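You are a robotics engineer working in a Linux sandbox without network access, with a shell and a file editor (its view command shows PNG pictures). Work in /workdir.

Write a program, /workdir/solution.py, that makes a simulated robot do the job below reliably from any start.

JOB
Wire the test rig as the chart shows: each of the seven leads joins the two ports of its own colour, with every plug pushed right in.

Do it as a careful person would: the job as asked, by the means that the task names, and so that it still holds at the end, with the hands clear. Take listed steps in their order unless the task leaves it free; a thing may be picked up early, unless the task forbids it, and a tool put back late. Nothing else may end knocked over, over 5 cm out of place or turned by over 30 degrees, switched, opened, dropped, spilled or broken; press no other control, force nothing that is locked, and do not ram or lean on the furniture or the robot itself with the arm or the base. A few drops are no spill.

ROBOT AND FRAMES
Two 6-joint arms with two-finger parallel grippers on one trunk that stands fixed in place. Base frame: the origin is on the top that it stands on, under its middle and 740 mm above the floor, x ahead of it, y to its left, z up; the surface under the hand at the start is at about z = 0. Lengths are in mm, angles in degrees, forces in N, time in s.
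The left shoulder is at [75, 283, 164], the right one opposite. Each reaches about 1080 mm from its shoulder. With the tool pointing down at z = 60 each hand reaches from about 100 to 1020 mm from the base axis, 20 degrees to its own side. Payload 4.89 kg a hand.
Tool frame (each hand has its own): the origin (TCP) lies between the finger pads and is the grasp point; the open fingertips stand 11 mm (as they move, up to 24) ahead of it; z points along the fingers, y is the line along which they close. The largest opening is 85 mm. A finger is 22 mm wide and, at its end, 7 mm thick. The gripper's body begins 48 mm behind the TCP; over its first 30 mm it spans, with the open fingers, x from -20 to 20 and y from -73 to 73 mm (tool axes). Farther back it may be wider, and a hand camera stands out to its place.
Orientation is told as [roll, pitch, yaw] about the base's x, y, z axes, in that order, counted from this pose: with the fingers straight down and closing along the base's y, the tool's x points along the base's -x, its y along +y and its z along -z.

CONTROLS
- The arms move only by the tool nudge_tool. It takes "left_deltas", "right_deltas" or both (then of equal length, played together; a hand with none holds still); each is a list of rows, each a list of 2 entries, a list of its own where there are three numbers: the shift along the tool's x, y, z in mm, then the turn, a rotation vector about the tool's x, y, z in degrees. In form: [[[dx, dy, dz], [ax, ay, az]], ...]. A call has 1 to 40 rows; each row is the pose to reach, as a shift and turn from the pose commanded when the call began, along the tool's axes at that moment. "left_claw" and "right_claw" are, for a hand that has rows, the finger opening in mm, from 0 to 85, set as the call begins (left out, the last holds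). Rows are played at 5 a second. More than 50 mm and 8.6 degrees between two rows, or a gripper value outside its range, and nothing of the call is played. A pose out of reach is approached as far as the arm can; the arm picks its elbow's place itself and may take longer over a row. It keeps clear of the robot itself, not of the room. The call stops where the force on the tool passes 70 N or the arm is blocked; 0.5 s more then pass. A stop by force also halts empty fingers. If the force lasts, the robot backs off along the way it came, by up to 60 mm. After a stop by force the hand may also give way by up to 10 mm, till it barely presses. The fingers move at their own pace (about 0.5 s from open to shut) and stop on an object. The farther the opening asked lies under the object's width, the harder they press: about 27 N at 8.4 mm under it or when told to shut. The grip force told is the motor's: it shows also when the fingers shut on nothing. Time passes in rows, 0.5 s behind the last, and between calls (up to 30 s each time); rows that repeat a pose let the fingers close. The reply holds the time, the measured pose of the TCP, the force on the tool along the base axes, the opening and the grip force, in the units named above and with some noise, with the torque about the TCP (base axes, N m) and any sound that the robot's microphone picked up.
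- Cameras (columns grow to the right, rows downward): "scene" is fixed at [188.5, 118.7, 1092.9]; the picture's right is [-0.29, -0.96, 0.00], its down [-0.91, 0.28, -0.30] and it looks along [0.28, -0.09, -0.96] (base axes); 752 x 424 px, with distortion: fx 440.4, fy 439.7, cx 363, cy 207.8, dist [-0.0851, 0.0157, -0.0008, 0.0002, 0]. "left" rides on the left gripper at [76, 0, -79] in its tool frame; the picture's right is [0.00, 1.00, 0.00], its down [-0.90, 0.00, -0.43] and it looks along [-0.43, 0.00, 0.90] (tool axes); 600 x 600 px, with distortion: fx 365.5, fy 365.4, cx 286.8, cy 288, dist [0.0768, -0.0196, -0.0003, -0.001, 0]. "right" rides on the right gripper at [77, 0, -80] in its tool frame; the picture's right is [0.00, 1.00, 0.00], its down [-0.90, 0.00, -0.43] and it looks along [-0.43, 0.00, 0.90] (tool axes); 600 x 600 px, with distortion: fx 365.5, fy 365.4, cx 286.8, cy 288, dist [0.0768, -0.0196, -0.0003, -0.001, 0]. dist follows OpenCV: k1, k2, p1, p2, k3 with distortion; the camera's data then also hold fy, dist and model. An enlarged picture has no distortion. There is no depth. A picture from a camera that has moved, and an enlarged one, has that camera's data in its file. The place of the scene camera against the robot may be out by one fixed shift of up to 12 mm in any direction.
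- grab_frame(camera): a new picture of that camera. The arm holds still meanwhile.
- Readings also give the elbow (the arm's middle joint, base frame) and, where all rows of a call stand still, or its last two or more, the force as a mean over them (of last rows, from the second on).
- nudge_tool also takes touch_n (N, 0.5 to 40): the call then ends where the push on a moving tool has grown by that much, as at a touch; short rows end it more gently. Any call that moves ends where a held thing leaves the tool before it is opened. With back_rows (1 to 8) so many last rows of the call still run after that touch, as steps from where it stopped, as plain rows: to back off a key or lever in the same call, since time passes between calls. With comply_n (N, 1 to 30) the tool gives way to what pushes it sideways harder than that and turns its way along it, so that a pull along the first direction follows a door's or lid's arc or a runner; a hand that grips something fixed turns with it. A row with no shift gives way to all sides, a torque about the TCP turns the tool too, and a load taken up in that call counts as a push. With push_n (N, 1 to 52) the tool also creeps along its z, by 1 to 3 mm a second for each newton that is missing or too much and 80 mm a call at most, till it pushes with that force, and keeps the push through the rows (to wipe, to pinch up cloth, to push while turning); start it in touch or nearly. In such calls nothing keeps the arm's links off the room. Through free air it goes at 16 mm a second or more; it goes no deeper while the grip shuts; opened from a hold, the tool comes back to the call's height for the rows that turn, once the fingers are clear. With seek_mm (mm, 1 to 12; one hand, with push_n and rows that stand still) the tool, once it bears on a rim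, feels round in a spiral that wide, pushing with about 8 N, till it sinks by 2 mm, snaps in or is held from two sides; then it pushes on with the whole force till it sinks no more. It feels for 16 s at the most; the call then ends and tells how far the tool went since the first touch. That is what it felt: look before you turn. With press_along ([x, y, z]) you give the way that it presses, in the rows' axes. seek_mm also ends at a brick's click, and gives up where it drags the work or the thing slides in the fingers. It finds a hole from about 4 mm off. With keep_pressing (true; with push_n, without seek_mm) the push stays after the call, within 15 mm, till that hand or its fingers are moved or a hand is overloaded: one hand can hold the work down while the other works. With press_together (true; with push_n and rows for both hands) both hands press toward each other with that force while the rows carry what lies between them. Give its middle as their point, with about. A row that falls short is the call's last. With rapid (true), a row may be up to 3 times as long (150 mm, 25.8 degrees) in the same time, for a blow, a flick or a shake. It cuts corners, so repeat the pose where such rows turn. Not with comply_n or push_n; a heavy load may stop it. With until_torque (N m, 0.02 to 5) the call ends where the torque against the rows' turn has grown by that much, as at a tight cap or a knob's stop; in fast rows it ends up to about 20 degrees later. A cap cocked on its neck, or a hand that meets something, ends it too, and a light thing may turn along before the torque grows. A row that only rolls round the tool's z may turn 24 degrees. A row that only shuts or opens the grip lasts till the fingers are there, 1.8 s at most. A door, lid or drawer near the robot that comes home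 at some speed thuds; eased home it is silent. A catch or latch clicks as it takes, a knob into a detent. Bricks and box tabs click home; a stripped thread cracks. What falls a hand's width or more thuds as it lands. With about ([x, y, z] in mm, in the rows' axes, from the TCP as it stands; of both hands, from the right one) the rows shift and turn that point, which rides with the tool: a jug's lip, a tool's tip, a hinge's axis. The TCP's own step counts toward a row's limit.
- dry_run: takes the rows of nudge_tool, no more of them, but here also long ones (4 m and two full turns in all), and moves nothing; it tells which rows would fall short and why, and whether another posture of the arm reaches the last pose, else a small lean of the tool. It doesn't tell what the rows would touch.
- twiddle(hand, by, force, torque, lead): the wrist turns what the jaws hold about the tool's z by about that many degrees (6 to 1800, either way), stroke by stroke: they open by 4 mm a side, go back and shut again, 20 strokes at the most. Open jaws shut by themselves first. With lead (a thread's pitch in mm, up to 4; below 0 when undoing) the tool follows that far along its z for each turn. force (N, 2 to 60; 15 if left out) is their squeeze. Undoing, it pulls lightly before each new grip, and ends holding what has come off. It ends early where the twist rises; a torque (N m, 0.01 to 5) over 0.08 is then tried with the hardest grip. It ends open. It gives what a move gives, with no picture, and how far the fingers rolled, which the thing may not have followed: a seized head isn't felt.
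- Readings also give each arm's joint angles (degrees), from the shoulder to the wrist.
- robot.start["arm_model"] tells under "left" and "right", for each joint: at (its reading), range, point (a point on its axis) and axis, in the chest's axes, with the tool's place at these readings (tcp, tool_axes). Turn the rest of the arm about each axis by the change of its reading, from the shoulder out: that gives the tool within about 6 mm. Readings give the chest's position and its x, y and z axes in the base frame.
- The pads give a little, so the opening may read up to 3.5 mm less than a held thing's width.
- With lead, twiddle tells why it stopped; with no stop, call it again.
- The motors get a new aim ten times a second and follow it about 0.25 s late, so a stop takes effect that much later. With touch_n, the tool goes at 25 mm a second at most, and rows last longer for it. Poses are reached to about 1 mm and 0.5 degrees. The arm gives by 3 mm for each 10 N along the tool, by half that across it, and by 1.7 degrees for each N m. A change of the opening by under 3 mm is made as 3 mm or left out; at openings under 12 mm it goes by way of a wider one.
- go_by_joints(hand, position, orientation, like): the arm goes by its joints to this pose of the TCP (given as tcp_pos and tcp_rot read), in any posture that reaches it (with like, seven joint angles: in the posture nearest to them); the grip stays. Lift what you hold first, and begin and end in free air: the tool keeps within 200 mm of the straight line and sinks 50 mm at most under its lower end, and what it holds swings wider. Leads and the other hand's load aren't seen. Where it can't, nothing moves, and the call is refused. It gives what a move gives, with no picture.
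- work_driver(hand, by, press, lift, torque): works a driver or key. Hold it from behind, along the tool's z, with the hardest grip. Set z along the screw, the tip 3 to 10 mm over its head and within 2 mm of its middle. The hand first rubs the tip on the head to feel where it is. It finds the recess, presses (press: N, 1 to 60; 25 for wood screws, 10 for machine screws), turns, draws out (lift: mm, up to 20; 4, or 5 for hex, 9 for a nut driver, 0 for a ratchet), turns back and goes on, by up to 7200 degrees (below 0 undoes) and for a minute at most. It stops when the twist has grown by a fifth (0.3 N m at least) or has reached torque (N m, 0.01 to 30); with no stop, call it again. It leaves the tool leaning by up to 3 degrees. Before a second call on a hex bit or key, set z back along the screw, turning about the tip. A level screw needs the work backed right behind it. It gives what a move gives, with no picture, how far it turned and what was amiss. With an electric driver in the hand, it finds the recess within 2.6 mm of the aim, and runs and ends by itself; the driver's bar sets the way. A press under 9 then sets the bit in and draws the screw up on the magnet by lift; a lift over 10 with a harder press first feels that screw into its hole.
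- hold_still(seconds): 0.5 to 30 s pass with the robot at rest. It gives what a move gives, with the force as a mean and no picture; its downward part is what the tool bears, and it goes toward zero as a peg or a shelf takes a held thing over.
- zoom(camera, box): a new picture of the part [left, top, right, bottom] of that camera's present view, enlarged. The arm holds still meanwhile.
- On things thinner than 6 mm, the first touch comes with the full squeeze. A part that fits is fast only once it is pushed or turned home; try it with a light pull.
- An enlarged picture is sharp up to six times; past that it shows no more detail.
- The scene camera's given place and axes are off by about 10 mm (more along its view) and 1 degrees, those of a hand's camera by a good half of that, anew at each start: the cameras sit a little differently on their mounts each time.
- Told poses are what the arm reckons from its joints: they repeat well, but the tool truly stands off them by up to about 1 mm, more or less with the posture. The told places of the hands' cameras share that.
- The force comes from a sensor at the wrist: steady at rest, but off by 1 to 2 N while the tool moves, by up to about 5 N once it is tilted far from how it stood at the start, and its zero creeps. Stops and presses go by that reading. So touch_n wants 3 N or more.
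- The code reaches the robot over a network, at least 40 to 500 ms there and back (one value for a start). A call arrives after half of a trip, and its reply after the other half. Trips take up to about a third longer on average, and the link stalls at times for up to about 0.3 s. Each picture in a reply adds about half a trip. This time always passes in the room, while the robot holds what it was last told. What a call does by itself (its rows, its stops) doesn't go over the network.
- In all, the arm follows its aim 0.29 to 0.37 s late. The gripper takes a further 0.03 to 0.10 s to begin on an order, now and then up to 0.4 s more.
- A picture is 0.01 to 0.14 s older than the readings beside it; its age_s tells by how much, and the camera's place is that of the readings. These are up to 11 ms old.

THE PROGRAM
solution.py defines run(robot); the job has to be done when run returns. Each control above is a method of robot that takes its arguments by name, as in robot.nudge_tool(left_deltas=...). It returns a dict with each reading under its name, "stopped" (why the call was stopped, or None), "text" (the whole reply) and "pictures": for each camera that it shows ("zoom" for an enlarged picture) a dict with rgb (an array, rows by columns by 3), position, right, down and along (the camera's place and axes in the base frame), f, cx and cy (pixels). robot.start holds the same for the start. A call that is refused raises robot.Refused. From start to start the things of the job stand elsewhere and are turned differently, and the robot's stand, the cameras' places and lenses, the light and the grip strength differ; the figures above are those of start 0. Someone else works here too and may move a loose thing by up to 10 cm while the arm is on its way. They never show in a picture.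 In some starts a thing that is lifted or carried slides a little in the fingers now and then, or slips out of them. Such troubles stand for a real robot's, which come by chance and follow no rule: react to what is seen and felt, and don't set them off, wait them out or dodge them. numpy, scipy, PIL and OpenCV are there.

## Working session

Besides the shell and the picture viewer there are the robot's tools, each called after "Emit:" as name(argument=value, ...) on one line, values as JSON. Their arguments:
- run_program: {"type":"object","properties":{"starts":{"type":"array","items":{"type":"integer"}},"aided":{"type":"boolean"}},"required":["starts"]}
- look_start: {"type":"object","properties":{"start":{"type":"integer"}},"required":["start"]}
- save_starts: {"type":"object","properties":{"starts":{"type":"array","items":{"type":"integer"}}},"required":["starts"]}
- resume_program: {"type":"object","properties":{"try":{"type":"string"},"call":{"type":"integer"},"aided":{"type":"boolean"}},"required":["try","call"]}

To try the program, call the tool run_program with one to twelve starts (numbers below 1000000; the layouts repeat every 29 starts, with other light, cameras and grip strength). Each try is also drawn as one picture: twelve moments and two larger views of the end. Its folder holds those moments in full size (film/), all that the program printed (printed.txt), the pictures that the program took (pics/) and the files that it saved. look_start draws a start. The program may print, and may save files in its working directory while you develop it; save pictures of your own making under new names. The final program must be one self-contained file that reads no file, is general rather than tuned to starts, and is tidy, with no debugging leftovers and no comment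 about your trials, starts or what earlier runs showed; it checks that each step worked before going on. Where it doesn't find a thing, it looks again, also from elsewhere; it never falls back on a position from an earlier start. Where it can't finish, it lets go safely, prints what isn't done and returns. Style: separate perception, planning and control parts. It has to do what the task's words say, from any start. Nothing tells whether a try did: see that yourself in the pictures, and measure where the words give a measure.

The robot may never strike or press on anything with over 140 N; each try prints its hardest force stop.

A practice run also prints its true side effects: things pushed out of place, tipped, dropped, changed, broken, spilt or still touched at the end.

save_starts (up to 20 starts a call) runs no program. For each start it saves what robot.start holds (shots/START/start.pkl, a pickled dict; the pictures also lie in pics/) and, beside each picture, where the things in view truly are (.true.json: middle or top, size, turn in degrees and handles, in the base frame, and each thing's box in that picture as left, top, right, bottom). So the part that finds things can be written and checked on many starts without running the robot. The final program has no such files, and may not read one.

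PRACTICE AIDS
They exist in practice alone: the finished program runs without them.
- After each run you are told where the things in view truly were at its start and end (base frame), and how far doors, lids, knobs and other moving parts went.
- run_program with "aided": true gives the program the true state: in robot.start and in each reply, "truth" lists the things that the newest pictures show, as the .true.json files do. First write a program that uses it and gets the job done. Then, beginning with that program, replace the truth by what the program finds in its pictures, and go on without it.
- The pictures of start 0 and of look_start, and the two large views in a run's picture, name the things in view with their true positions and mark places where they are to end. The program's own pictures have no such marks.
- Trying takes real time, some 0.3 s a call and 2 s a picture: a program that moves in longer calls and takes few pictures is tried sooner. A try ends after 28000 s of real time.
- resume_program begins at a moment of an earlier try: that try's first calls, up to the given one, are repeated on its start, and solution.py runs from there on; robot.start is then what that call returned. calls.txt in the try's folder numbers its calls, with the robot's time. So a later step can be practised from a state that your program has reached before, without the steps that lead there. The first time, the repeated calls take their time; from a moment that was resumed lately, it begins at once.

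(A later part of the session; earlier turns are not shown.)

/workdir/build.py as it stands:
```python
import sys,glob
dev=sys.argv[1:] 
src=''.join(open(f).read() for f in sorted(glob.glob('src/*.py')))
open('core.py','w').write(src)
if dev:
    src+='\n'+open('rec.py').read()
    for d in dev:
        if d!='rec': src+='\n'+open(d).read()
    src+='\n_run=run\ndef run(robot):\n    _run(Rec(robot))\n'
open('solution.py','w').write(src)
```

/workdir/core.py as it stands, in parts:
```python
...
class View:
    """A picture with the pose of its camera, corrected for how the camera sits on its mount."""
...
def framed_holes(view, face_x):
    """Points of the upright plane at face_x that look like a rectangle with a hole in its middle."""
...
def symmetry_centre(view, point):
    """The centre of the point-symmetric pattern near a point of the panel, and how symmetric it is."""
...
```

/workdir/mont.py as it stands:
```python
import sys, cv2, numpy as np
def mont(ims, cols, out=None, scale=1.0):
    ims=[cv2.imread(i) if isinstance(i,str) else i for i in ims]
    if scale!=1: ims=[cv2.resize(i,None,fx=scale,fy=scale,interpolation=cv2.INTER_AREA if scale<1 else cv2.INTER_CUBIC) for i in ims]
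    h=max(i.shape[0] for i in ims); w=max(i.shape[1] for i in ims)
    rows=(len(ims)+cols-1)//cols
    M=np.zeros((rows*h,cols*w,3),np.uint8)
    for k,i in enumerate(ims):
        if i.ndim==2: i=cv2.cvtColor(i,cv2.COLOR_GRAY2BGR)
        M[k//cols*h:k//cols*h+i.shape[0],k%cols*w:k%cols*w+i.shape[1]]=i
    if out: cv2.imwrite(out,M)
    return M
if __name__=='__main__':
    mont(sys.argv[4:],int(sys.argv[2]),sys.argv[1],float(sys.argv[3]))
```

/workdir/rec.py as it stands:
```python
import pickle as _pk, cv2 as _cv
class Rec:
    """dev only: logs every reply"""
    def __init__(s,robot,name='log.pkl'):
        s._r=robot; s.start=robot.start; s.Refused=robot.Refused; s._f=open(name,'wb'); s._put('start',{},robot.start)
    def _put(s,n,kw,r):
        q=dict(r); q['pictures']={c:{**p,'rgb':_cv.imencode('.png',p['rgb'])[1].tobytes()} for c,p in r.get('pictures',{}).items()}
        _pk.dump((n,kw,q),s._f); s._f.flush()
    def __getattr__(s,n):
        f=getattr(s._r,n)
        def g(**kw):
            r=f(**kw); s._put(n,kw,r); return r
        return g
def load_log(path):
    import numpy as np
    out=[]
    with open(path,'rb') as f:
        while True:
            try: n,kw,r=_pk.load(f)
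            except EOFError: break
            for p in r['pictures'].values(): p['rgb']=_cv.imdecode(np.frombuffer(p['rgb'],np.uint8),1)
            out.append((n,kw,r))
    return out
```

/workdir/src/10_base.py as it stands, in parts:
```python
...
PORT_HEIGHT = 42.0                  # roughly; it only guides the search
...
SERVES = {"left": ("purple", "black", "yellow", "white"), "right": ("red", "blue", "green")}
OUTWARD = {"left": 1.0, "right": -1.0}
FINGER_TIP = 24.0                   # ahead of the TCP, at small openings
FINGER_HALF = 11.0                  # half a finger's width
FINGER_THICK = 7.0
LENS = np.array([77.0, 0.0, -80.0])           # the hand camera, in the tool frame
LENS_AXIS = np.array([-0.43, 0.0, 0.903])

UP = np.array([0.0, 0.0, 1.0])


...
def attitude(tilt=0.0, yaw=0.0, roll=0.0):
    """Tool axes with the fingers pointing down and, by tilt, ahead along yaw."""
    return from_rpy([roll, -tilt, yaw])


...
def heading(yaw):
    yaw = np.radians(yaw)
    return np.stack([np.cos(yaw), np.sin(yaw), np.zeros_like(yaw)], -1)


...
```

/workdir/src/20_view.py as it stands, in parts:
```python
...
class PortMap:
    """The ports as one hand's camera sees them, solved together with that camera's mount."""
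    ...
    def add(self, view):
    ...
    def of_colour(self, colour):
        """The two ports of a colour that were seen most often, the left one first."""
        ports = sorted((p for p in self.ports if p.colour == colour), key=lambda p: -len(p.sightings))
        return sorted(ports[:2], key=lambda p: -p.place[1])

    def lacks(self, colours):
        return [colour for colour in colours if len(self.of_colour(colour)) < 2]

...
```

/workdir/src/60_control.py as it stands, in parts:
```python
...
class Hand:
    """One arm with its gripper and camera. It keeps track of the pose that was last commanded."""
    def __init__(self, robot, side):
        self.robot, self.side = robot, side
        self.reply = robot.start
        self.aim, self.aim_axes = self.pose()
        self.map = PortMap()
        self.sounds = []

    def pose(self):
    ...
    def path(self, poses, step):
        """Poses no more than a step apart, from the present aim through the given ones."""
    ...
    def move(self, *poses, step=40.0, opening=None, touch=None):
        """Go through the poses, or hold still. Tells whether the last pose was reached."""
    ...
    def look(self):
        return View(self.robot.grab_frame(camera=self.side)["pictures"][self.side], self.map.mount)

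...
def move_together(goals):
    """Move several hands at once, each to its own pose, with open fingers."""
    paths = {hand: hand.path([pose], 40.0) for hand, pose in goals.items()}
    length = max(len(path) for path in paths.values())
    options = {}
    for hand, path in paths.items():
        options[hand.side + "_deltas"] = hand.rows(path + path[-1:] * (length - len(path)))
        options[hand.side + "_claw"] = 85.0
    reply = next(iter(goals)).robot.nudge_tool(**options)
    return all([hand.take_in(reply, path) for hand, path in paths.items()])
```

View /workdir/v/a.png

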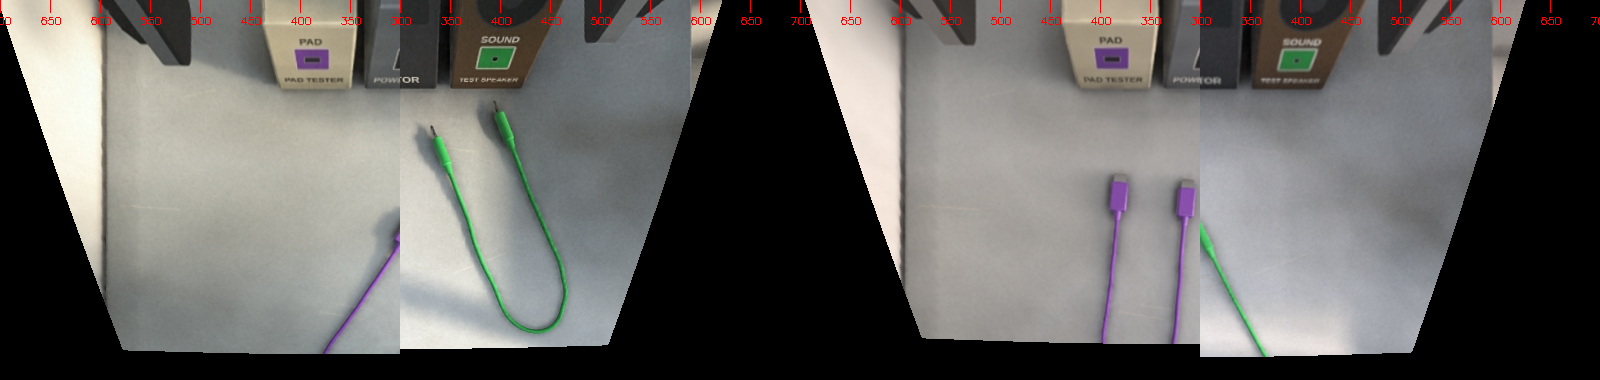

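```bash
cd /workdir && python3 - <<'E'
p='src/10_base.py'; s=open(p).read()
s=s.replace('''UP = np.array([0.0, 0.0, 1.0])
''','''ARM_FOOT = np.array([60.0, 420.0, 164.0])     # the left arm's first joint, at shoulder height
UPPER_ARM, FOREARM = 425.0, 392.0
WRIST = (127.0, 100.0, 242.0)       # the links from the forearm's end to the TCP
TOOL_OFFSET = 134.0                 # of the tool from the first joint's plane, toward the other arm
HOME_LANE = ARM_FOOT[1] - TOOL_OFFSET         # at this y the arm takes up the least room sideways
SIDE_ROOM = 208.0                   # free beyond the outermost ports, up to the wall and the rack
RIG_HEIGHT = 160.0

UP = np.array([0.0, 0.0, 1.0])
''')
open(p,'w').write(s)
E
cat > src/40_room.py <<'E'
# =============================================================================
# Planning: room for the arms
# =============================================================================

def arm_joints(side, place, axes):
    """Where the elbow and the forearm's end are for a pose of the tool."""
    outward = OUTWARD[side]
    foot = ARM_FOOT * [1.0, outward, 1.0]
    wrist = place - WRIST[2] * axes[:, 2] - foot
    offset = np.arcsin(min(TOOL_OFFSET / np.hypot(*wrist[:2]), 1.0))
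    yaw = np.degrees(np.arctan2(wrist[1], wrist[0]) + outward * offset)
    ahead, left = heading(yaw), heading(yaw + 90.0)
    link = np.cross(axes[:, 2], left)
    end = wrist - WRIST[1] * link / np.linalg.norm(link) + WRIST[0] * outward * left
    span = np.hypot(end @ ahead, end[2])
    bend = np.arccos(np.clip((UPPER_ARM ** 2 + span ** 2 - FOREARM ** 2) / (2 * UPPER_ARM * span), -1, 1))
    rise = np.arctan2(end[2], end @ ahead) + bend
    return foot + UPPER_ARM * (np.cos(rise) * ahead + np.sin(rise) * UP) + (end @ left) * left, foot + end


def hand_outline(opening):
    """Corner points of the fingers, the gripper's body and its camera, in the tool frame."""
    half = opening / 2
    boxes = [(0, FINGER_HALF, half + FINGER_THICK, FINGER_TIP), (0, FINGER_HALF, half + 20, 5.0),
             (0, 20, 73, -48.0), (0, 38, 60, -78.0), (0, 45, 45, -150.0), (LENS[0], 25, 25, LENS[2] + 10)]
    return np.array([[middle + a * x, b * y, z] for middle, x, y, z in boxes for a in (-1, 1) for b in (-1, 1)])


def camera_on(target, distance, axes):
    """The tool pose that puts the target in the middle of the hand's picture."""
    return target - axes @ (LENS + distance * LENS_AXIS), axes


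class Room:
    """What one arm has to keep off: the rig, and the wall or the rack at its side."""

    def __init__(self, side, port_map):
        self.side, self.map = side, port_map

    def end(self):
        """The y of the outermost port."""
        return max((port.place[1] for port in self.map.ports), key=lambda y: y * OUTWARD[self.side])

    def clears_side(self, place, axes):
        elbow, wrist = arm_joints(self.side, place, axes)
        limit = self.end() * OUTWARD[self.side] + SIDE_ROOM
        if self.side == "left" and elbow[1] + 68.0 > limit:
            return False
        return wrist[1] * OUTWARD[self.side] + 75.0 < limit

    def clears_rig(self, place, axes, opening):
        points = place + hand_outline(opening) @ axes.T
        return not np.any((points[:, 0] > self.map.face_x - 4.0) & (points[:, 2] < RIG_HEIGHT))

    def nearest_fit(self, place, axes):
        """A pose to look from, shifted toward the home lane as far as the arm needs."""
        place = np.array(place, float)
        lane = HOME_LANE * OUTWARD[self.side] + WRIST[2] * axes[1, 2]
        for y in np.linspace(place[1], lane, 20):
            place[1] = y
            if self.clears_side(place, axes):
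                break
        return place, axes


E
python3 - <<'E'
p='/workdir/src/60_control.py'; s=open(p).read()
s=s.replace('''        self.map = PortMap()
''','''        self.map = PortMap()
        self.room = Room(side, self.map)
''')
s=s.replace('''    paths = {hand: hand.path([pose], 40.0) for hand, pose in goals.items()}''','''    paths = {hand: hand.path(poses, 40.0) for hand, poses in goals.items()}''')
s=s.replace("each to its own pose, with open fingers","each through its own poses, with open fingers")
open(p,'w').write(s)
E
cat > src/70_ports.py <<'E'
# =============================================================================
# The job
# =============================================================================

def first_look(hands):
    """Look ahead from the home lanes until both cameras have seen ports."""
    lanes = {hand: HOME_LANE * OUTWARD[hand.side] for hand in hands}
    move_together({hand: [([hand.aim[0] - 40.0, lanes[hand], hand.aim[2]], attitude())] for hand in hands})
    for x, z, tilt in ((350.0, 230.0, 15), (420.0, 220.0, 25), (290.0, 220.0, 0), (500.0, 220.0, 30)):
        move_together({hand: [([x, lanes[hand], z], attitude(tilt))] for hand in hands})
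        for hand in hands:
            hand.map.add(hand.look())
        if all(len(hand.map.ports) > 1 for hand in hands):
            return True
    return False


def calibrate(hands):
    """Look at the ports from many sides, which fixes both their places and the cameras' mounts."""
    stances = ((10, 0, 0, 280), (25, 0, 20, 250), (30, 25, 0, 250), (40, 0, 0, 230), (30, -25, 0, 250),
               (25, 0, -20, 250))
    for tilt, yaw, roll, distance in stances:
        goals = {}
        for hand in hands:
            outward = OUTWARD[hand.side]
            target = np.array([hand.map.face_x, hand.room.end() - 150.0 * outward, PORT_HEIGHT])
            pose = camera_on(target, distance, attitude(tilt, yaw * outward, roll * outward))
            goals[hand] = [hand.room.nearest_fit(*pose)]
        move_together(goals)
        for hand in hands:
            hand.map.add(hand.look())


def rest_pose(hand):
    return hand.room.nearest_fit([hand.map.face_x - 80.0, hand.room.end(), 220.0], attitude())


def sweep_ports(hand):
    """Pass along the rig, from its end inward and back, until all of the hand's ports are well seen."""
    def look_from(y, distance, height, tilt):
        hand.move(hand.room.nearest_fit([hand.map.face_x - distance, y, height], attitude(tilt)))
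        hand.map.add(hand.look())

    stations = hand.room.end() - OUTWARD[hand.side] * np.arange(0.0, 750.0, 85.0)
    for count, y in enumerate(stations):
        look_from(y, 65.0, 85.0, 14)
        if not hand.map.lacks(SERVES[hand.side], sightings=3):
            break
    for y in stations[count::-2]:
        look_from(y, 90.0, 120.0, 8)
    hand.move(rest_pose(hand))


E
python3 - <<'E'
p='/workdir/src/20_view.py'; s=open(p).read()
s=s.replace('''    def lacks(self, colours):
        return [colour for colour in colours if len(self.of_colour(colour)) < 2]''','''    def lacks(self, colours, sightings):
        """The colours that don't have two ports which were seen so often."""
        return [colour for colour in colours
                if sum(len(port.sightings) >= sightings for port in self.of_colour(colour)) < 2]''')
open(p,'w').write(s)
E
cat > src/90_run.py <<'E'
def run(robot):
    hands = [Hand(robot, side) for side in SERVES]
    first_look(hands)
    calibrate(hands)
    move_together({hand: [rest_pose(hand)] for hand in hands})
    for hand in hands: sweep_ports(hand)
    np.set_printoptions(precision=2,suppress=True,linewidth=200)
    import pickle; pickle.dump({h.side:(h.map.mount,[(p.colour,p.place,len(p.sightings)) for p in h.map.ports]) for h in hands},open('cal.pkl','wb'))
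    for hand in hands:
        m=hand.map
        print(hand.side,m.lacks(SERVES[hand.side],3),'face %.0f end %.0f err %.2f yaw %.2f'%(m.face_x,hand.room.end(),m.error,m.yaw()))
    for hand in hands:
        for off in (70,330):
            hand.move(hand.room.nearest_fit([hand.map.face_x-30,hand.room.end()-off*OUTWARD[hand.side],225],attitude(-25)))
            hand.look()
        hand.move(rest_pose(hand))
E
python3 build.py rec
```

```text
(no output)
```

Emit:
run_program(starts=[5,17,24,2,10,26], aided=true)

```text
start 5: the program ran to its end; ended at 94 s after 91 calls; force stops 0; side effects: none; picture: runs/011_start5/film.png
truly, at the start (base frame, mm): purple rig lead middle [265.0, 398.0, 2.0]; purple rig plug middle [383.0, 370.0, 5.0], turned -119.0 degrees; purple rig plug middle [351.0, 312.0, 5.0], turned -119.0 degrees; black rig lead middle [267.0, 187.0, 3.0]; black rig plug middle [386.0, 211.0, 5.0], turned -94.0 degrees; black rig plug middle [381.0, 145.0, 5.0], turned -94.0 degrees; yellow rig lead middle [274.0, 148.0, 3.0]; yellow rig plug middle [393.0, 176.0, 6.0], turned -92.0 degrees; yellow rig plug middle [390.0, 110.0, 6.0], turned -92.0 degrees; white rig lead middle [250.0, -82.0, 3.0]; white rig plug middle [342.0, -2.0, 6.0], turned -64.0 degrees; white rig plug middle [370.0, -61.0, 6.0], turned -64.0 degrees; red rig lead middle [219.0, -187.0, 3.0]; red rig plug middle [316.0, -114.0, 6.0], turned -69.0 degrees; red rig plug middle [340.0, -175.0, 6.0], turned -69.0 degrees; blue rig lead middle [267.0, -332.0, 3.0]
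truly, at the end (base frame, mm): purple rig lead middle [265.0, 398.0, 2.0]; purple rig plug middle [383.0, 370.0, 5.0], turned -119.0 degrees; purple rig plug middle [351.0, 312.0, 5.0], turned -119.0 degrees; black rig lead middle [267.0, 187.0, 3.0]; black rig plug middle [386.0, 211.0, 5.0], turned -94.0 degrees; black rig plug middle [381.0, 145.0, 5.0], turned -94.0 degrees; yellow rig lead middle [274.0, 148.0, 3.0]; yellow rig plug middle [393.0, 176.0, 6.0], turned -92.0 degrees; yellow rig plug middle [390.0, 110.0, 6.0], turned -92.0 degrees; white rig lead middle [250.0, -82.0, 3.0]; white rig plug middle [342.0, -2.0, 6.0], turned -64.0 degrees; white rig plug middle [370.0, -61.0, 6.0], turned -64.0 degrees; red rig lead middle [219.0, -187.0, 3.0]; red rig plug middle [316.0, -114.0, 6.0], turned -69.0 degrees; red rig plug middle [340.0, -175.0, 6.0], turned -69.0 degrees; blue rig lead middle [267.0, -332.0, 3.0]
left ['yellow', 'white'] face 460 end 335 err 0.30 yaw 0.15
right ['red'] face 461 end -438 err 0.16 yaw -0.24

start 17: the program ran to its end; ended at 138 s after 91 calls; force stops 0; side effects: none; picture: runs/011_start17/film.png
truly, at the start (base frame, mm): purple rig lead middle [255.0, 425.0, 2.0]; purple rig plug middle [373.0, 454.0, 5.0], turned -92.0 degrees; purple rig plug middle [371.0, 388.0, 5.0], turned -92.0 degrees; black rig lead middle [162.0, 169.0, 3.0]; black rig plug middle [279.0, 203.0, 5.0], turned -90.0 degrees; black rig plug middle [279.0, 137.0, 5.0], turned -90.0 degrees; yellow rig lead middle [245.0, 82.0, 5.0]; yellow rig plug middle [344.0, 149.0, 6.0], turned -77.0 degrees; yellow rig plug middle [358.0, 85.0, 6.0], turned -77.0 degrees; white rig lead middle [198.0, -32.0, 3.0];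 white rig plug middle [285.0, 52.0, 6.0], turned -62.0 degrees; white rig plug middle [317.0, -5.0, 6.0], turned -62.0 degrees; red rig lead middle [230.0, -59.0, 4.0]; red rig plug middle [364.0, -51.0, 6.0], turned -96.0 degrees; red rig plug middle [323.0, -118.0, 6.0], turned -101.0 degrees; blue rig lead middle [113.0, -192.0, 3.0]
truly, at the end (base frame, mm): purple rig lead middle [255.0, 425.0, 2.0]; purple rig plug middle [373.0, 454.0, 5.0], turned -92.0 degrees; purple rig plug middle [371.0, 388.0, 5.0], turned -92.0 degrees; black rig lead middle [162.0, 169.0, 3.0]; black rig plug middle [279.0, 203.0, 5.0], turned -90.0 degrees; black rig plug middle [279.0, 137.0, 5.0], turned -90.0 degrees; yellow rig lead middle [245.0, 82.0, 5.0]; yellow rig plug middle [344.0, 149.0, 6.0], turned -77.0 degrees; yellow rig plug middle [358.0, 85.0, 6.0], turned -77.0 degrees; white rig lead middle [198.0, -32.0, 3.0]; white rig plug middle [285.0, 52.0, 6.0], turned -62.0 degrees; white rig plug middle [317.0, -5.0, 6.0], turned -62.0 degrees; red rig lead middle [230.0, -59.0, 4.0]; red rig plug middle [364.0, -51.0, 6.0], turned -96.0 degrees; red rig plug middle [323.0, -118.0, 6.0], turned -101.0 degrees; blue rig lead middle [113.0, -192.0, 3.0]
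left ['yellow', 'white'] face 409 end 386 err 0.18 yaw 0.07
right ['red'] face 410 end -388 err 0.20 yaw 0.40

start 24: the program ran to its end; ended at 88 s after 91 calls; force stops 0; side effects: none; picture: runs/011_start24/film.png
truly, at the start (base frame, mm): purple rig lead middle [237.0, 237.0, 2.0]; purple rig plug middle [357.0, 255.0, 5.0], turned -97.0 degrees; purple rig plug middle [349.0, 190.0, 5.0], turned -97.0 degrees; black rig lead middle [342.0, 256.0, 3.0]; black rig plug middle [458.0, 293.0, 5.0], turned -89.0 degrees; black rig plug middle [459.0, 227.0, 5.0], turned -89.0 degrees; yellow rig lead middle [333.0, 47.0, 3.0]; yellow rig plug middle [441.0, 104.0, 6.0], turned -80.0 degrees; yellow rig plug middle [455.0, 40.0, 6.0], turned -78.0 degrees; white rig lead middle [248.0, 21.0, 4.0]; white rig plug middle [358.0, 30.0, 6.0], turned -105.0 degrees; white rig plug middle [371.0, 1.0, 6.0], turned -86.0 degrees; red rig lead middle [226.0, -136.0, 3.0]; red rig plug middle [347.0, -120.0, 6.0], turned -98.0 degrees; red rig plug middle [338.0, -185.0, 6.0], turned -98.0 degrees; blue rig lead middle [295.0, -283.0, 4.0]
truly, at the end (base frame, mm): purple rig lead middle [237.0, 237.0, 2.0]; purple rig plug middle [357.0, 255.0, 5.0], turned -97.0 degrees; purple rig plug middle [349.0, 190.0, 5.0], turned -97.0 degrees; black rig lead middle [342.0, 256.0, 3.0]; black rig plug middle [458.0, 293.0, 5.0], turned -89.0 degrees; black rig plug middle [459.0, 227.0, 5.0], turned -89.0 degrees; yellow rig lead middle [333.0, 47.0, 3.0]; yellow rig plug middle [441.0, 104.0, 6.0], turned -80.0 degrees; yellow rig plug middle [455.0, 40.0, 6.0], turned -78.0 degrees; white rig lead middle [248.0, 21.0, 4.0]; white rig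 plug middle [358.0, 30.0, 6.0], turned -105.0 degrees; white rig plug middle [371.0, 1.0, 6.0], turned -86.0 degrees; red rig lead middle [226.0, -136.0, 3.0]; red rig plug middle [347.0, -120.0, 6.0], turned -98.0 degrees; red rig plug middle [338.0, -185.0, 6.0], turned -98.0 degrees; blue rig lead middle [295.0, -283.0, 4.0]
left ['yellow', 'white'] face 509 end 335 err 0.17 yaw -0.33
right ['red'] face 509 end -437 err 0.20 yaw 0.25

start 2: the program ran to its end; ended at 103 s after 91 calls; force stops 0; side effects: none; picture: runs/011_start2/film.png
truly, at the start (base frame, mm): purple rig lead middle [299.0, 476.0, 2.0]; purple rig plug middle [416.0, 508.0, 5.0], turned -91.0 degrees; purple rig plug middle [416.0, 442.0, 5.0], turned -91.0 degrees; black rig lead middle [277.0, 291.0, 3.0]; black rig plug middle [394.0, 322.0, 5.0], turned -90.0 degrees; black rig plug middle [394.0, 256.0, 5.0], turned -96.0 degrees; yellow rig lead middle [260.0, 131.0, 3.0]; yellow rig plug middle [378.0, 161.0, 6.0], turned -92.0 degrees; yellow rig plug middle [376.0, 95.0, 6.0], turned -92.0 degrees; white rig lead middle [167.0, 212.0, 3.0]; white rig plug middle [279.0, 203.0, 6.0], turned -109.0 degrees; white rig plug middle [280.0, 155.0, 6.0], turned -114.0 degrees; red rig lead middle [171.0, 6.0, 3.0]; red rig plug middle [287.0, 39.0, 6.0], turned -89.0 degrees; red rig plug middle [289.0, -26.0, 6.0], turned -94.0 degrees; blue rig lead middle [249.0, -82.0, 3.0]
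truly, at the end (base frame, mm): purple rig lead middle [299.0, 476.0, 2.0]; purple rig plug middle [416.0, 508.0, 5.0], turned -91.0 degrees; purple rig plug middle [416.0, 442.0, 5.0], turned -91.0 degrees; black rig lead middle [277.0, 291.0, 3.0]; black rig plug middle [394.0, 322.0, 5.0], turned -90.0 degrees; black rig plug middle [394.0, 256.0, 5.0], turned -96.0 degrees; yellow rig lead middle [260.0, 131.0, 3.0]; yellow rig plug middle [378.0, 161.0, 6.0], turned -92.0 degrees; yellow rig plug middle [376.0, 95.0, 6.0], turned -92.0 degrees; white rig lead middle [167.0, 212.0, 3.0]; white rig plug middle [279.0, 203.0, 6.0], turned -109.0 degrees; white rig plug middle [280.0, 155.0, 6.0], turned -114.0 degrees; red rig lead middle [171.0, 6.0, 3.0]; red rig plug middle [287.0, 39.0, 6.0], turned -89.0 degrees; red rig plug middle [289.0, -26.0, 6.0], turned -94.0 degrees; blue rig lead middle [249.0, -82.0, 3.0]
left ['yellow', 'white'] face 460 end 484 err 0.16 yaw -0.17
right ['red'] face 460 end -288 err 0.14 yaw -0.01

start 10: the program ran to its end; ended at 90 s after 91 calls; force stops 0; side effects: none; picture: runs/011_start10/film.png
truly, at the start (base frame, mm): purple rig lead middle [225.0, 245.0, 3.0]; purple rig plug middle [329.0, 306.0, 5.0], turned -78.0 degrees; purple rig plug middle [346.0, 248.0, 5.0], turned -76.0 degrees; black rig lead middle [336.0, 256.0, 3.0]; black rig plug middle [453.0, 290.0, 5.0], turned -90.0 degrees; black rig plug middle [453.0, 224.0, 5.0], turned -90.0 degrees; yellow rig lead middle [348.0, 126.0, 3.0]; yellow rig plug middle [468.0, 146.0, 6.0], turned -97.0 degrees; yellow rig plug middle [461.0, 81.0, 6.0], turned -95.0 degrees; white rig lead middle [255.0, 125.0, 4.0]; white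 rig plug middle [384.0, 98.0, 6.0], turned -109.0 degrees; white rig plug middle [338.0, 58.0, 6.0], turned -107.0 degrees; red rig lead middle [273.0, -11.0, 3.0]; red rig plug middle [395.0, -7.0, 6.0], turned -104.0 degrees; red rig plug middle [379.0, -71.0, 6.0], turned -104.0 degrees; blue rig lead middle [356.0, -250.0, 3.0]
truly, at the end (base frame, mm): purple rig lead middle [225.0, 245.0, 3.0]; purple rig plug middle [329.0, 306.0, 5.0], turned -78.0 degrees; purple rig plug middle [346.0, 248.0, 5.0], turned -76.0 degrees; black rig lead middle [336.0, 256.0, 3.0]; black rig plug middle [453.0, 290.0, 5.0], turned -90.0 degrees; black rig plug middle [453.0, 224.0, 5.0], turned -90.0 degrees; yellow rig lead middle [348.0, 126.0, 3.0]; yellow rig plug middle [468.0, 146.0, 6.0], turned -97.0 degrees; yellow rig plug middle [461.0, 81.0, 6.0], turned -95.0 degrees; white rig lead middle [255.0, 125.0, 4.0]; white rig plug middle [384.0, 98.0, 6.0], turned -109.0 degrees; white rig plug middle [338.0, 58.0, 6.0], turned -107.0 degrees; red rig lead middle [273.0, -11.0, 3.0]; red rig plug middle [395.0, -7.0, 6.0], turned -104.0 degrees; red rig plug middle [379.0, -71.0, 6.0], turned -104.0 degrees; blue rig lead middle [356.0, -250.0, 3.0]
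left ['yellow', 'white'] face 509 end 385 err 0.20 yaw 0.32
right ['red'] face 510 end -388 err 0.21 yaw -0.20

start 26: the program ran to its end; ended at 89 s after 91 calls; force stops 0; side effects: none; picture: runs/011_start26/film.png
truly, at the start (base frame, mm): purple rig lead middle [264.0, 362.0, 2.0]; purple rig plug middle [385.0, 355.0, 5.0], turned -109.0 degrees; purple rig plug middle [364.0, 293.0, 5.0], turned -109.0 degrees; black rig lead middle [347.0, 242.0, 3.0]; black rig plug middle [467.0, 261.0, 5.0], turned -97.0 degrees; black rig plug middle [460.0, 196.0, 5.0], turned -97.0 degrees; yellow rig lead middle [273.0, 130.0, 4.0]; yellow rig plug middle [388.0, 158.0, 6.0], turned -94.0 degrees; yellow rig plug middle [393.0, 107.0, 6.0], turned -87.0 degrees; white rig lead middle [330.0, 112.0, 3.0]; white rig plug middle [458.0, 120.0, 6.0], turned -103.0 degrees; white rig plug middle [431.0, 55.0, 6.0], turned -96.0 degrees; red rig lead middle [330.0, -45.0, 3.0]; red rig plug middle [442.0, 5.0, 6.0], turned -82.0 degrees; red rig plug middle [451.0, -60.0, 6.0], turned -82.0 degrees; blue rig lead middle [268.0, -156.0, 3.0]
truly, at the end (base frame, mm): purple rig lead middle [264.0, 362.0, 2.0]; purple rig plug middle [385.0, 355.0, 5.0], turned -109.0 degrees; purple rig plug middle [364.0, 293.0, 5.0], turned -109.0 degrees; black rig lead middle [347.0, 242.0, 3.0]; black rig plug middle [467.0, 261.0, 5.0], turned -97.0 degrees; black rig plug middle [460.0, 196.0, 5.0], turned -97.0 degrees; yellow rig lead middle [273.0, 130.0, 4.0]; yellow rig plug middle [388.0, 158.0, 6.0], turned -94.0 degrees; yellow rig plug middle [393.0, 107.0, 6.0], turned -87.0 degrees; white rig lead middle [330.0, 112.0, 3.0];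 white rig plug middle [458.0, 120.0, 6.0], turned -103.0 degrees; white rig plug middle [431.0, 55.0, 6.0], turned -96.0 degrees; red rig lead middle [330.0, -45.0, 3.0]; red rig plug middle [442.0, 5.0, 6.0], turned -82.0 degrees; red rig plug middle [451.0, -60.0, 6.0], turned -82.0 degrees; blue rig lead middle [268.0, -156.0, 3.0]
left ['yellow', 'white'] face 509 end 384 err 0.18 yaw 0.02
right ['red'] face 510 end -388 err 0.19 yaw -0.26
```

```bash
cd /workdir && cat > t2.py <<'E'
import numpy as np, time, pickle
from core import *
from rec import load_log
from mont import mont
np.set_printoptions(precision=1,suppress=True,linewidth=200)
s=26
L=load_log(f'runs/011_start{s}/log.pkl'); cal=pickle.load(open(f'runs/011_start{s}/cal.pkl','rb'))
print(cal['left'][0]); print([(c,p,n) for c,p,n in cal['left'][1]])
G=[r for n,kw,r in L if n=='grab_frame' and kw['camera']=='left']
ims=[]
for r in G[7:]:
    v=View(r['pictures']['left'],cal['left'][0])
    fh=framed_holes(v,509.5)
    print(v.place,[(round(g[1]),round(float(symmetry_centre(v,g)[1]),2)) for g in fh])
    ims.append(v.rgb[...,::-1])
mont(ims[3:6]+ims[10:11]+ims[-2:],3,'v/a.png',0.8)
E
python3 t2.py
```

```text
[-0.  -2.5 -2.8 -0.5 -0.   0.1]
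[('red', array([509.1,  49.1,  42. ]), 6), ('white', array([509.,  89.,  42.]), 8), ('yellow', array([509.2, 128.9,  41.9]), 8), ('purple', array([509.3, 171. ,  41.9]), 10), ('black', array([509.5, 297.1,  42. ]), 8), ('purple', array([509.4, 384.2,  42. ]), 9), ('black', array([509.3, 213. ,  41.9]), 9), ('white', array([509.3, -63.2,  41.6]), 1), ('yellow', array([509.3, -23.1,  41.7]), 1), ('green', array([ 510.3, -144.2,   41.1]), 2), ('red', array([ 510. , -102.9,   41.4]), 2), ('blue', array([ 509. , -187.2,   42. ]), 2), ('blue', array([ 509.4, -281.8,   41.8]), 2)]
[346.2 383.2 144.7] [(384, 0.96)]
[345.7 297.9 144.5] [(297, 0.97)]
[345.9 213.3 144.6] [(213, 0.97), (171, 0.97)]
[346.3 127.6 144.7] [(89, 0.98), (129, 0.98), (171, 0.97)]
[345.8  43.2 144.4] [(171, 0.0), (49, 0.98), (89, 0.98)]
[346.2 -41.7 144.7] [(-63, 0.98), (-23, 0.96)]
[ 345.5 -126.7  144.7] [(-144, 0.95), (-103, 0.96)]
[ 346.5 -211.6  145.5] [(-187, 0.94)]
[ 345.8 -283.2  145.9] [(-281, 0.97)]
[ 345.7 -283.1  146. ] [(-282, 0.97)]
[ 327.1 -126.8  189.5] [(-64, 0.62), (-187, 0.92), (-144, 0.95), (-103, 0.95)]
[327.5  42.9 190.5] [(-22, 0.52), (-103, 0.0), (49, 0.97), (89, 0.97)]
[327.8 212.4 191.1] [(171, 0.96), (213, 0.97)]
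[327.9 382.6 191.8] [(384, 0.96)]
[439.6 312.5 331.9] [(129, 0.81), (297, 0.93), (382, 0.9)]
[439.3  53.  332.5] [(48, 0.9), (212, 0.78), (-104, 0.89), (-144, 0.0), (129, 0.91), (89, 0.91)]
```

View /workdir/v/a.png

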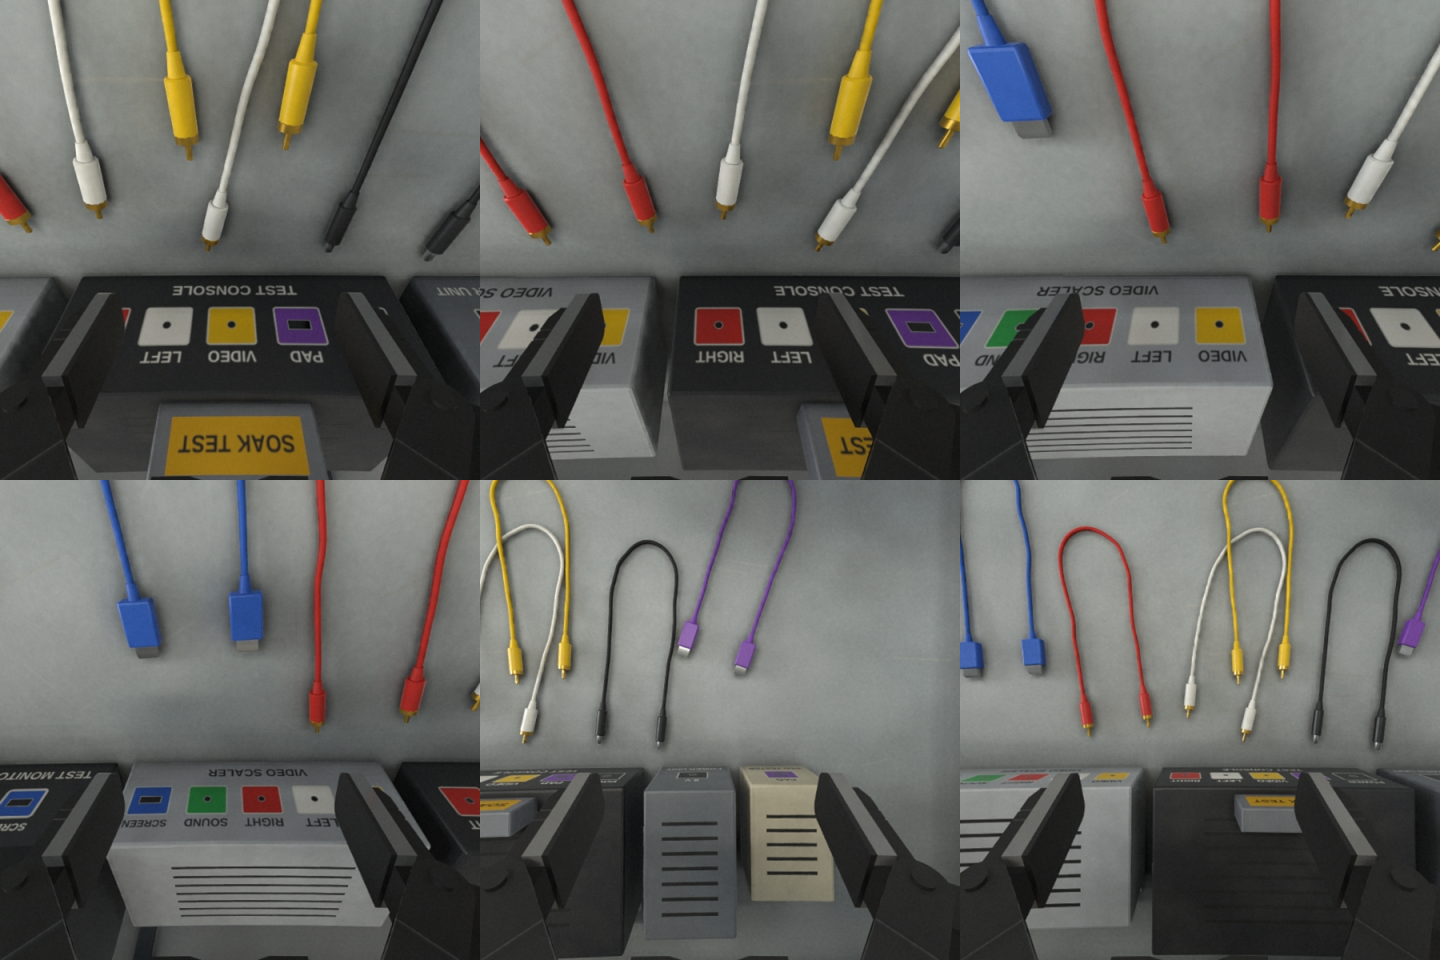

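```bash
cd /workdir && python3 - <<'E'
p='src/70_ports.py'; s=open(p).read()
i=s.index('def sweep_ports')
s=s[:i]+'''def sweep_ports(hand):
    """Pass along the rig from its end inward, then back with a close look at each of the hand's ports."""
    def look_from(y, distance, height, tilt):
        hand.move(hand.room.nearest_fit([hand.map.face_x - distance, y, height], attitude(tilt)))
        hand.map.add(hand.look())

    colours, outward = SERVES[hand.side], OUTWARD[hand.side]
    for y in hand.room.end() - outward * np.arange(0.0, 600.0, 85.0):
        look_from(y, 55.0, 140.0, 20)
        if not hand.map.lacks(colours, sightings=3):
            break
    for y in sorted((p.place[1] for c in colours for p in hand.map.of_colour(c)), key=lambda y: y * outward):
        look_from(y, 55.0, 80.0, 12)
    hand.move(rest_pose(hand))


'''
open(p,'w').write(s)
E
cat > t3.py <<'E'
import numpy as np, time, pickle, glob
from core import *
from rec import load_log
from mont import mont
S={}
for d in sorted(glob.glob('runs/010_start*')+glob.glob('runs/011_start*')):
    try: cal=pickle.load(open(d+'/cal.pkl','rb'))
    except Exception: continue
    L=load_log(d+'/log.pkl')
    G=[(kw['camera'],r) for n,kw,r in L if n=='grab_frame'][-4:]
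    face=np.median([p[1][0] for p in cal['left'][1]])
    S[d]=(face,[(side,r['pictures'][side],cal[side][0],r.get('truth')) for side,r in G])
pickle.dump(S,open('v/surveys.pkl','wb'))
ims=[]
for d,(face,V) in S.items():
    side,pic,mount,truth=V[1]
    ims.append(pic['rgb'][:380,:,::-1])
mont(ims,3,'v/a.png',0.85)
print(str(V[3][3])[:1500])
E
python3 build.py rec; python3 t3.py
```

```text
[{'name': 'purple rig lead', 'centre': [265.0, 398.0, 2.0], 'corners': [[187.0, 414.0, 2.0], [333.0, 323.0, 5.0], [365.0, 380.0, 5.0], [213.0, 450.0, 2.0]], 'top_z': 5.0}, {'name': 'purple rig plug', 'centre': [383.0, 370.0, 5.0], 'size': [16.0, 9.0, 46.0], 'yaw': -119.0, 'tilt': 90, 'foot_top_z': [0.0, 9.0]}, {'name': 'purple rig plug', 'centre': [351.0, 312.0, 5.0], 'size': [16.0, 9.0, 46.0], 'yaw': -119.0, 'tilt': 90, 'foot_top_z': [0.0, 9.0]}, {'name': 'black rig lead', 'centre': [267.0, 187.0, 3.0], 'corners': [[190.0, 175.0, 6.0], [360.0, 146.0, 5.0], [364.0, 212.0, 5.0], [191.0, 211.0, 3.0]], 'top_z': 6.0}, {'name': 'black rig plug', 'centre': [386.0, 211.0, 5.0], 'size': [10.0, 10.0, 46.0], 'yaw': -94.0, 'tilt': 90, 'foot_top_z': [0.0, 10.0]}, {'name': 'black rig plug', 'centre': [381.0, 145.0, 5.0], 'size': [10.0, 10.0, 46.0], 'yaw': -94.0, 'tilt': 90, 'foot_top_z': [0.0, 10.0]}, {'name': 'yellow rig lead', 'centre': [274.0, 148.0, 3.0], 'corners': [[197.0, 127.0, 2.0], [368.0, 111.0, 6.0], [371.0, 177.0, 6.0], [203.0, 171.0, 2.0]], 'top_z': 6.0}, {'name': 'yellow rig plug', 'centre': [393.0, 176.0, 6.0], 'size': [11.0, 11.0, 47.0], 'yaw': -92.0, 'tilt': 90, 'foot_top_z': [0.0, 11.0]}, {'name': 'yellow rig plug', 'centre': [390.0, 110.0, 6.0], 'size': [11.0, 11.0, 47.0], 'yaw': -92.0, 'tilt': 90, 'foot_top_z': [0.0, 11.0]}, {'name': 'white rig lead', 'centre': [250.0, -82.0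, 3.0], 'corners': [[172.0, -99.0, 2.0], [190.0, -131.0, 2.0], [351.0, -71.0, 6.0], [322.0, -11
```

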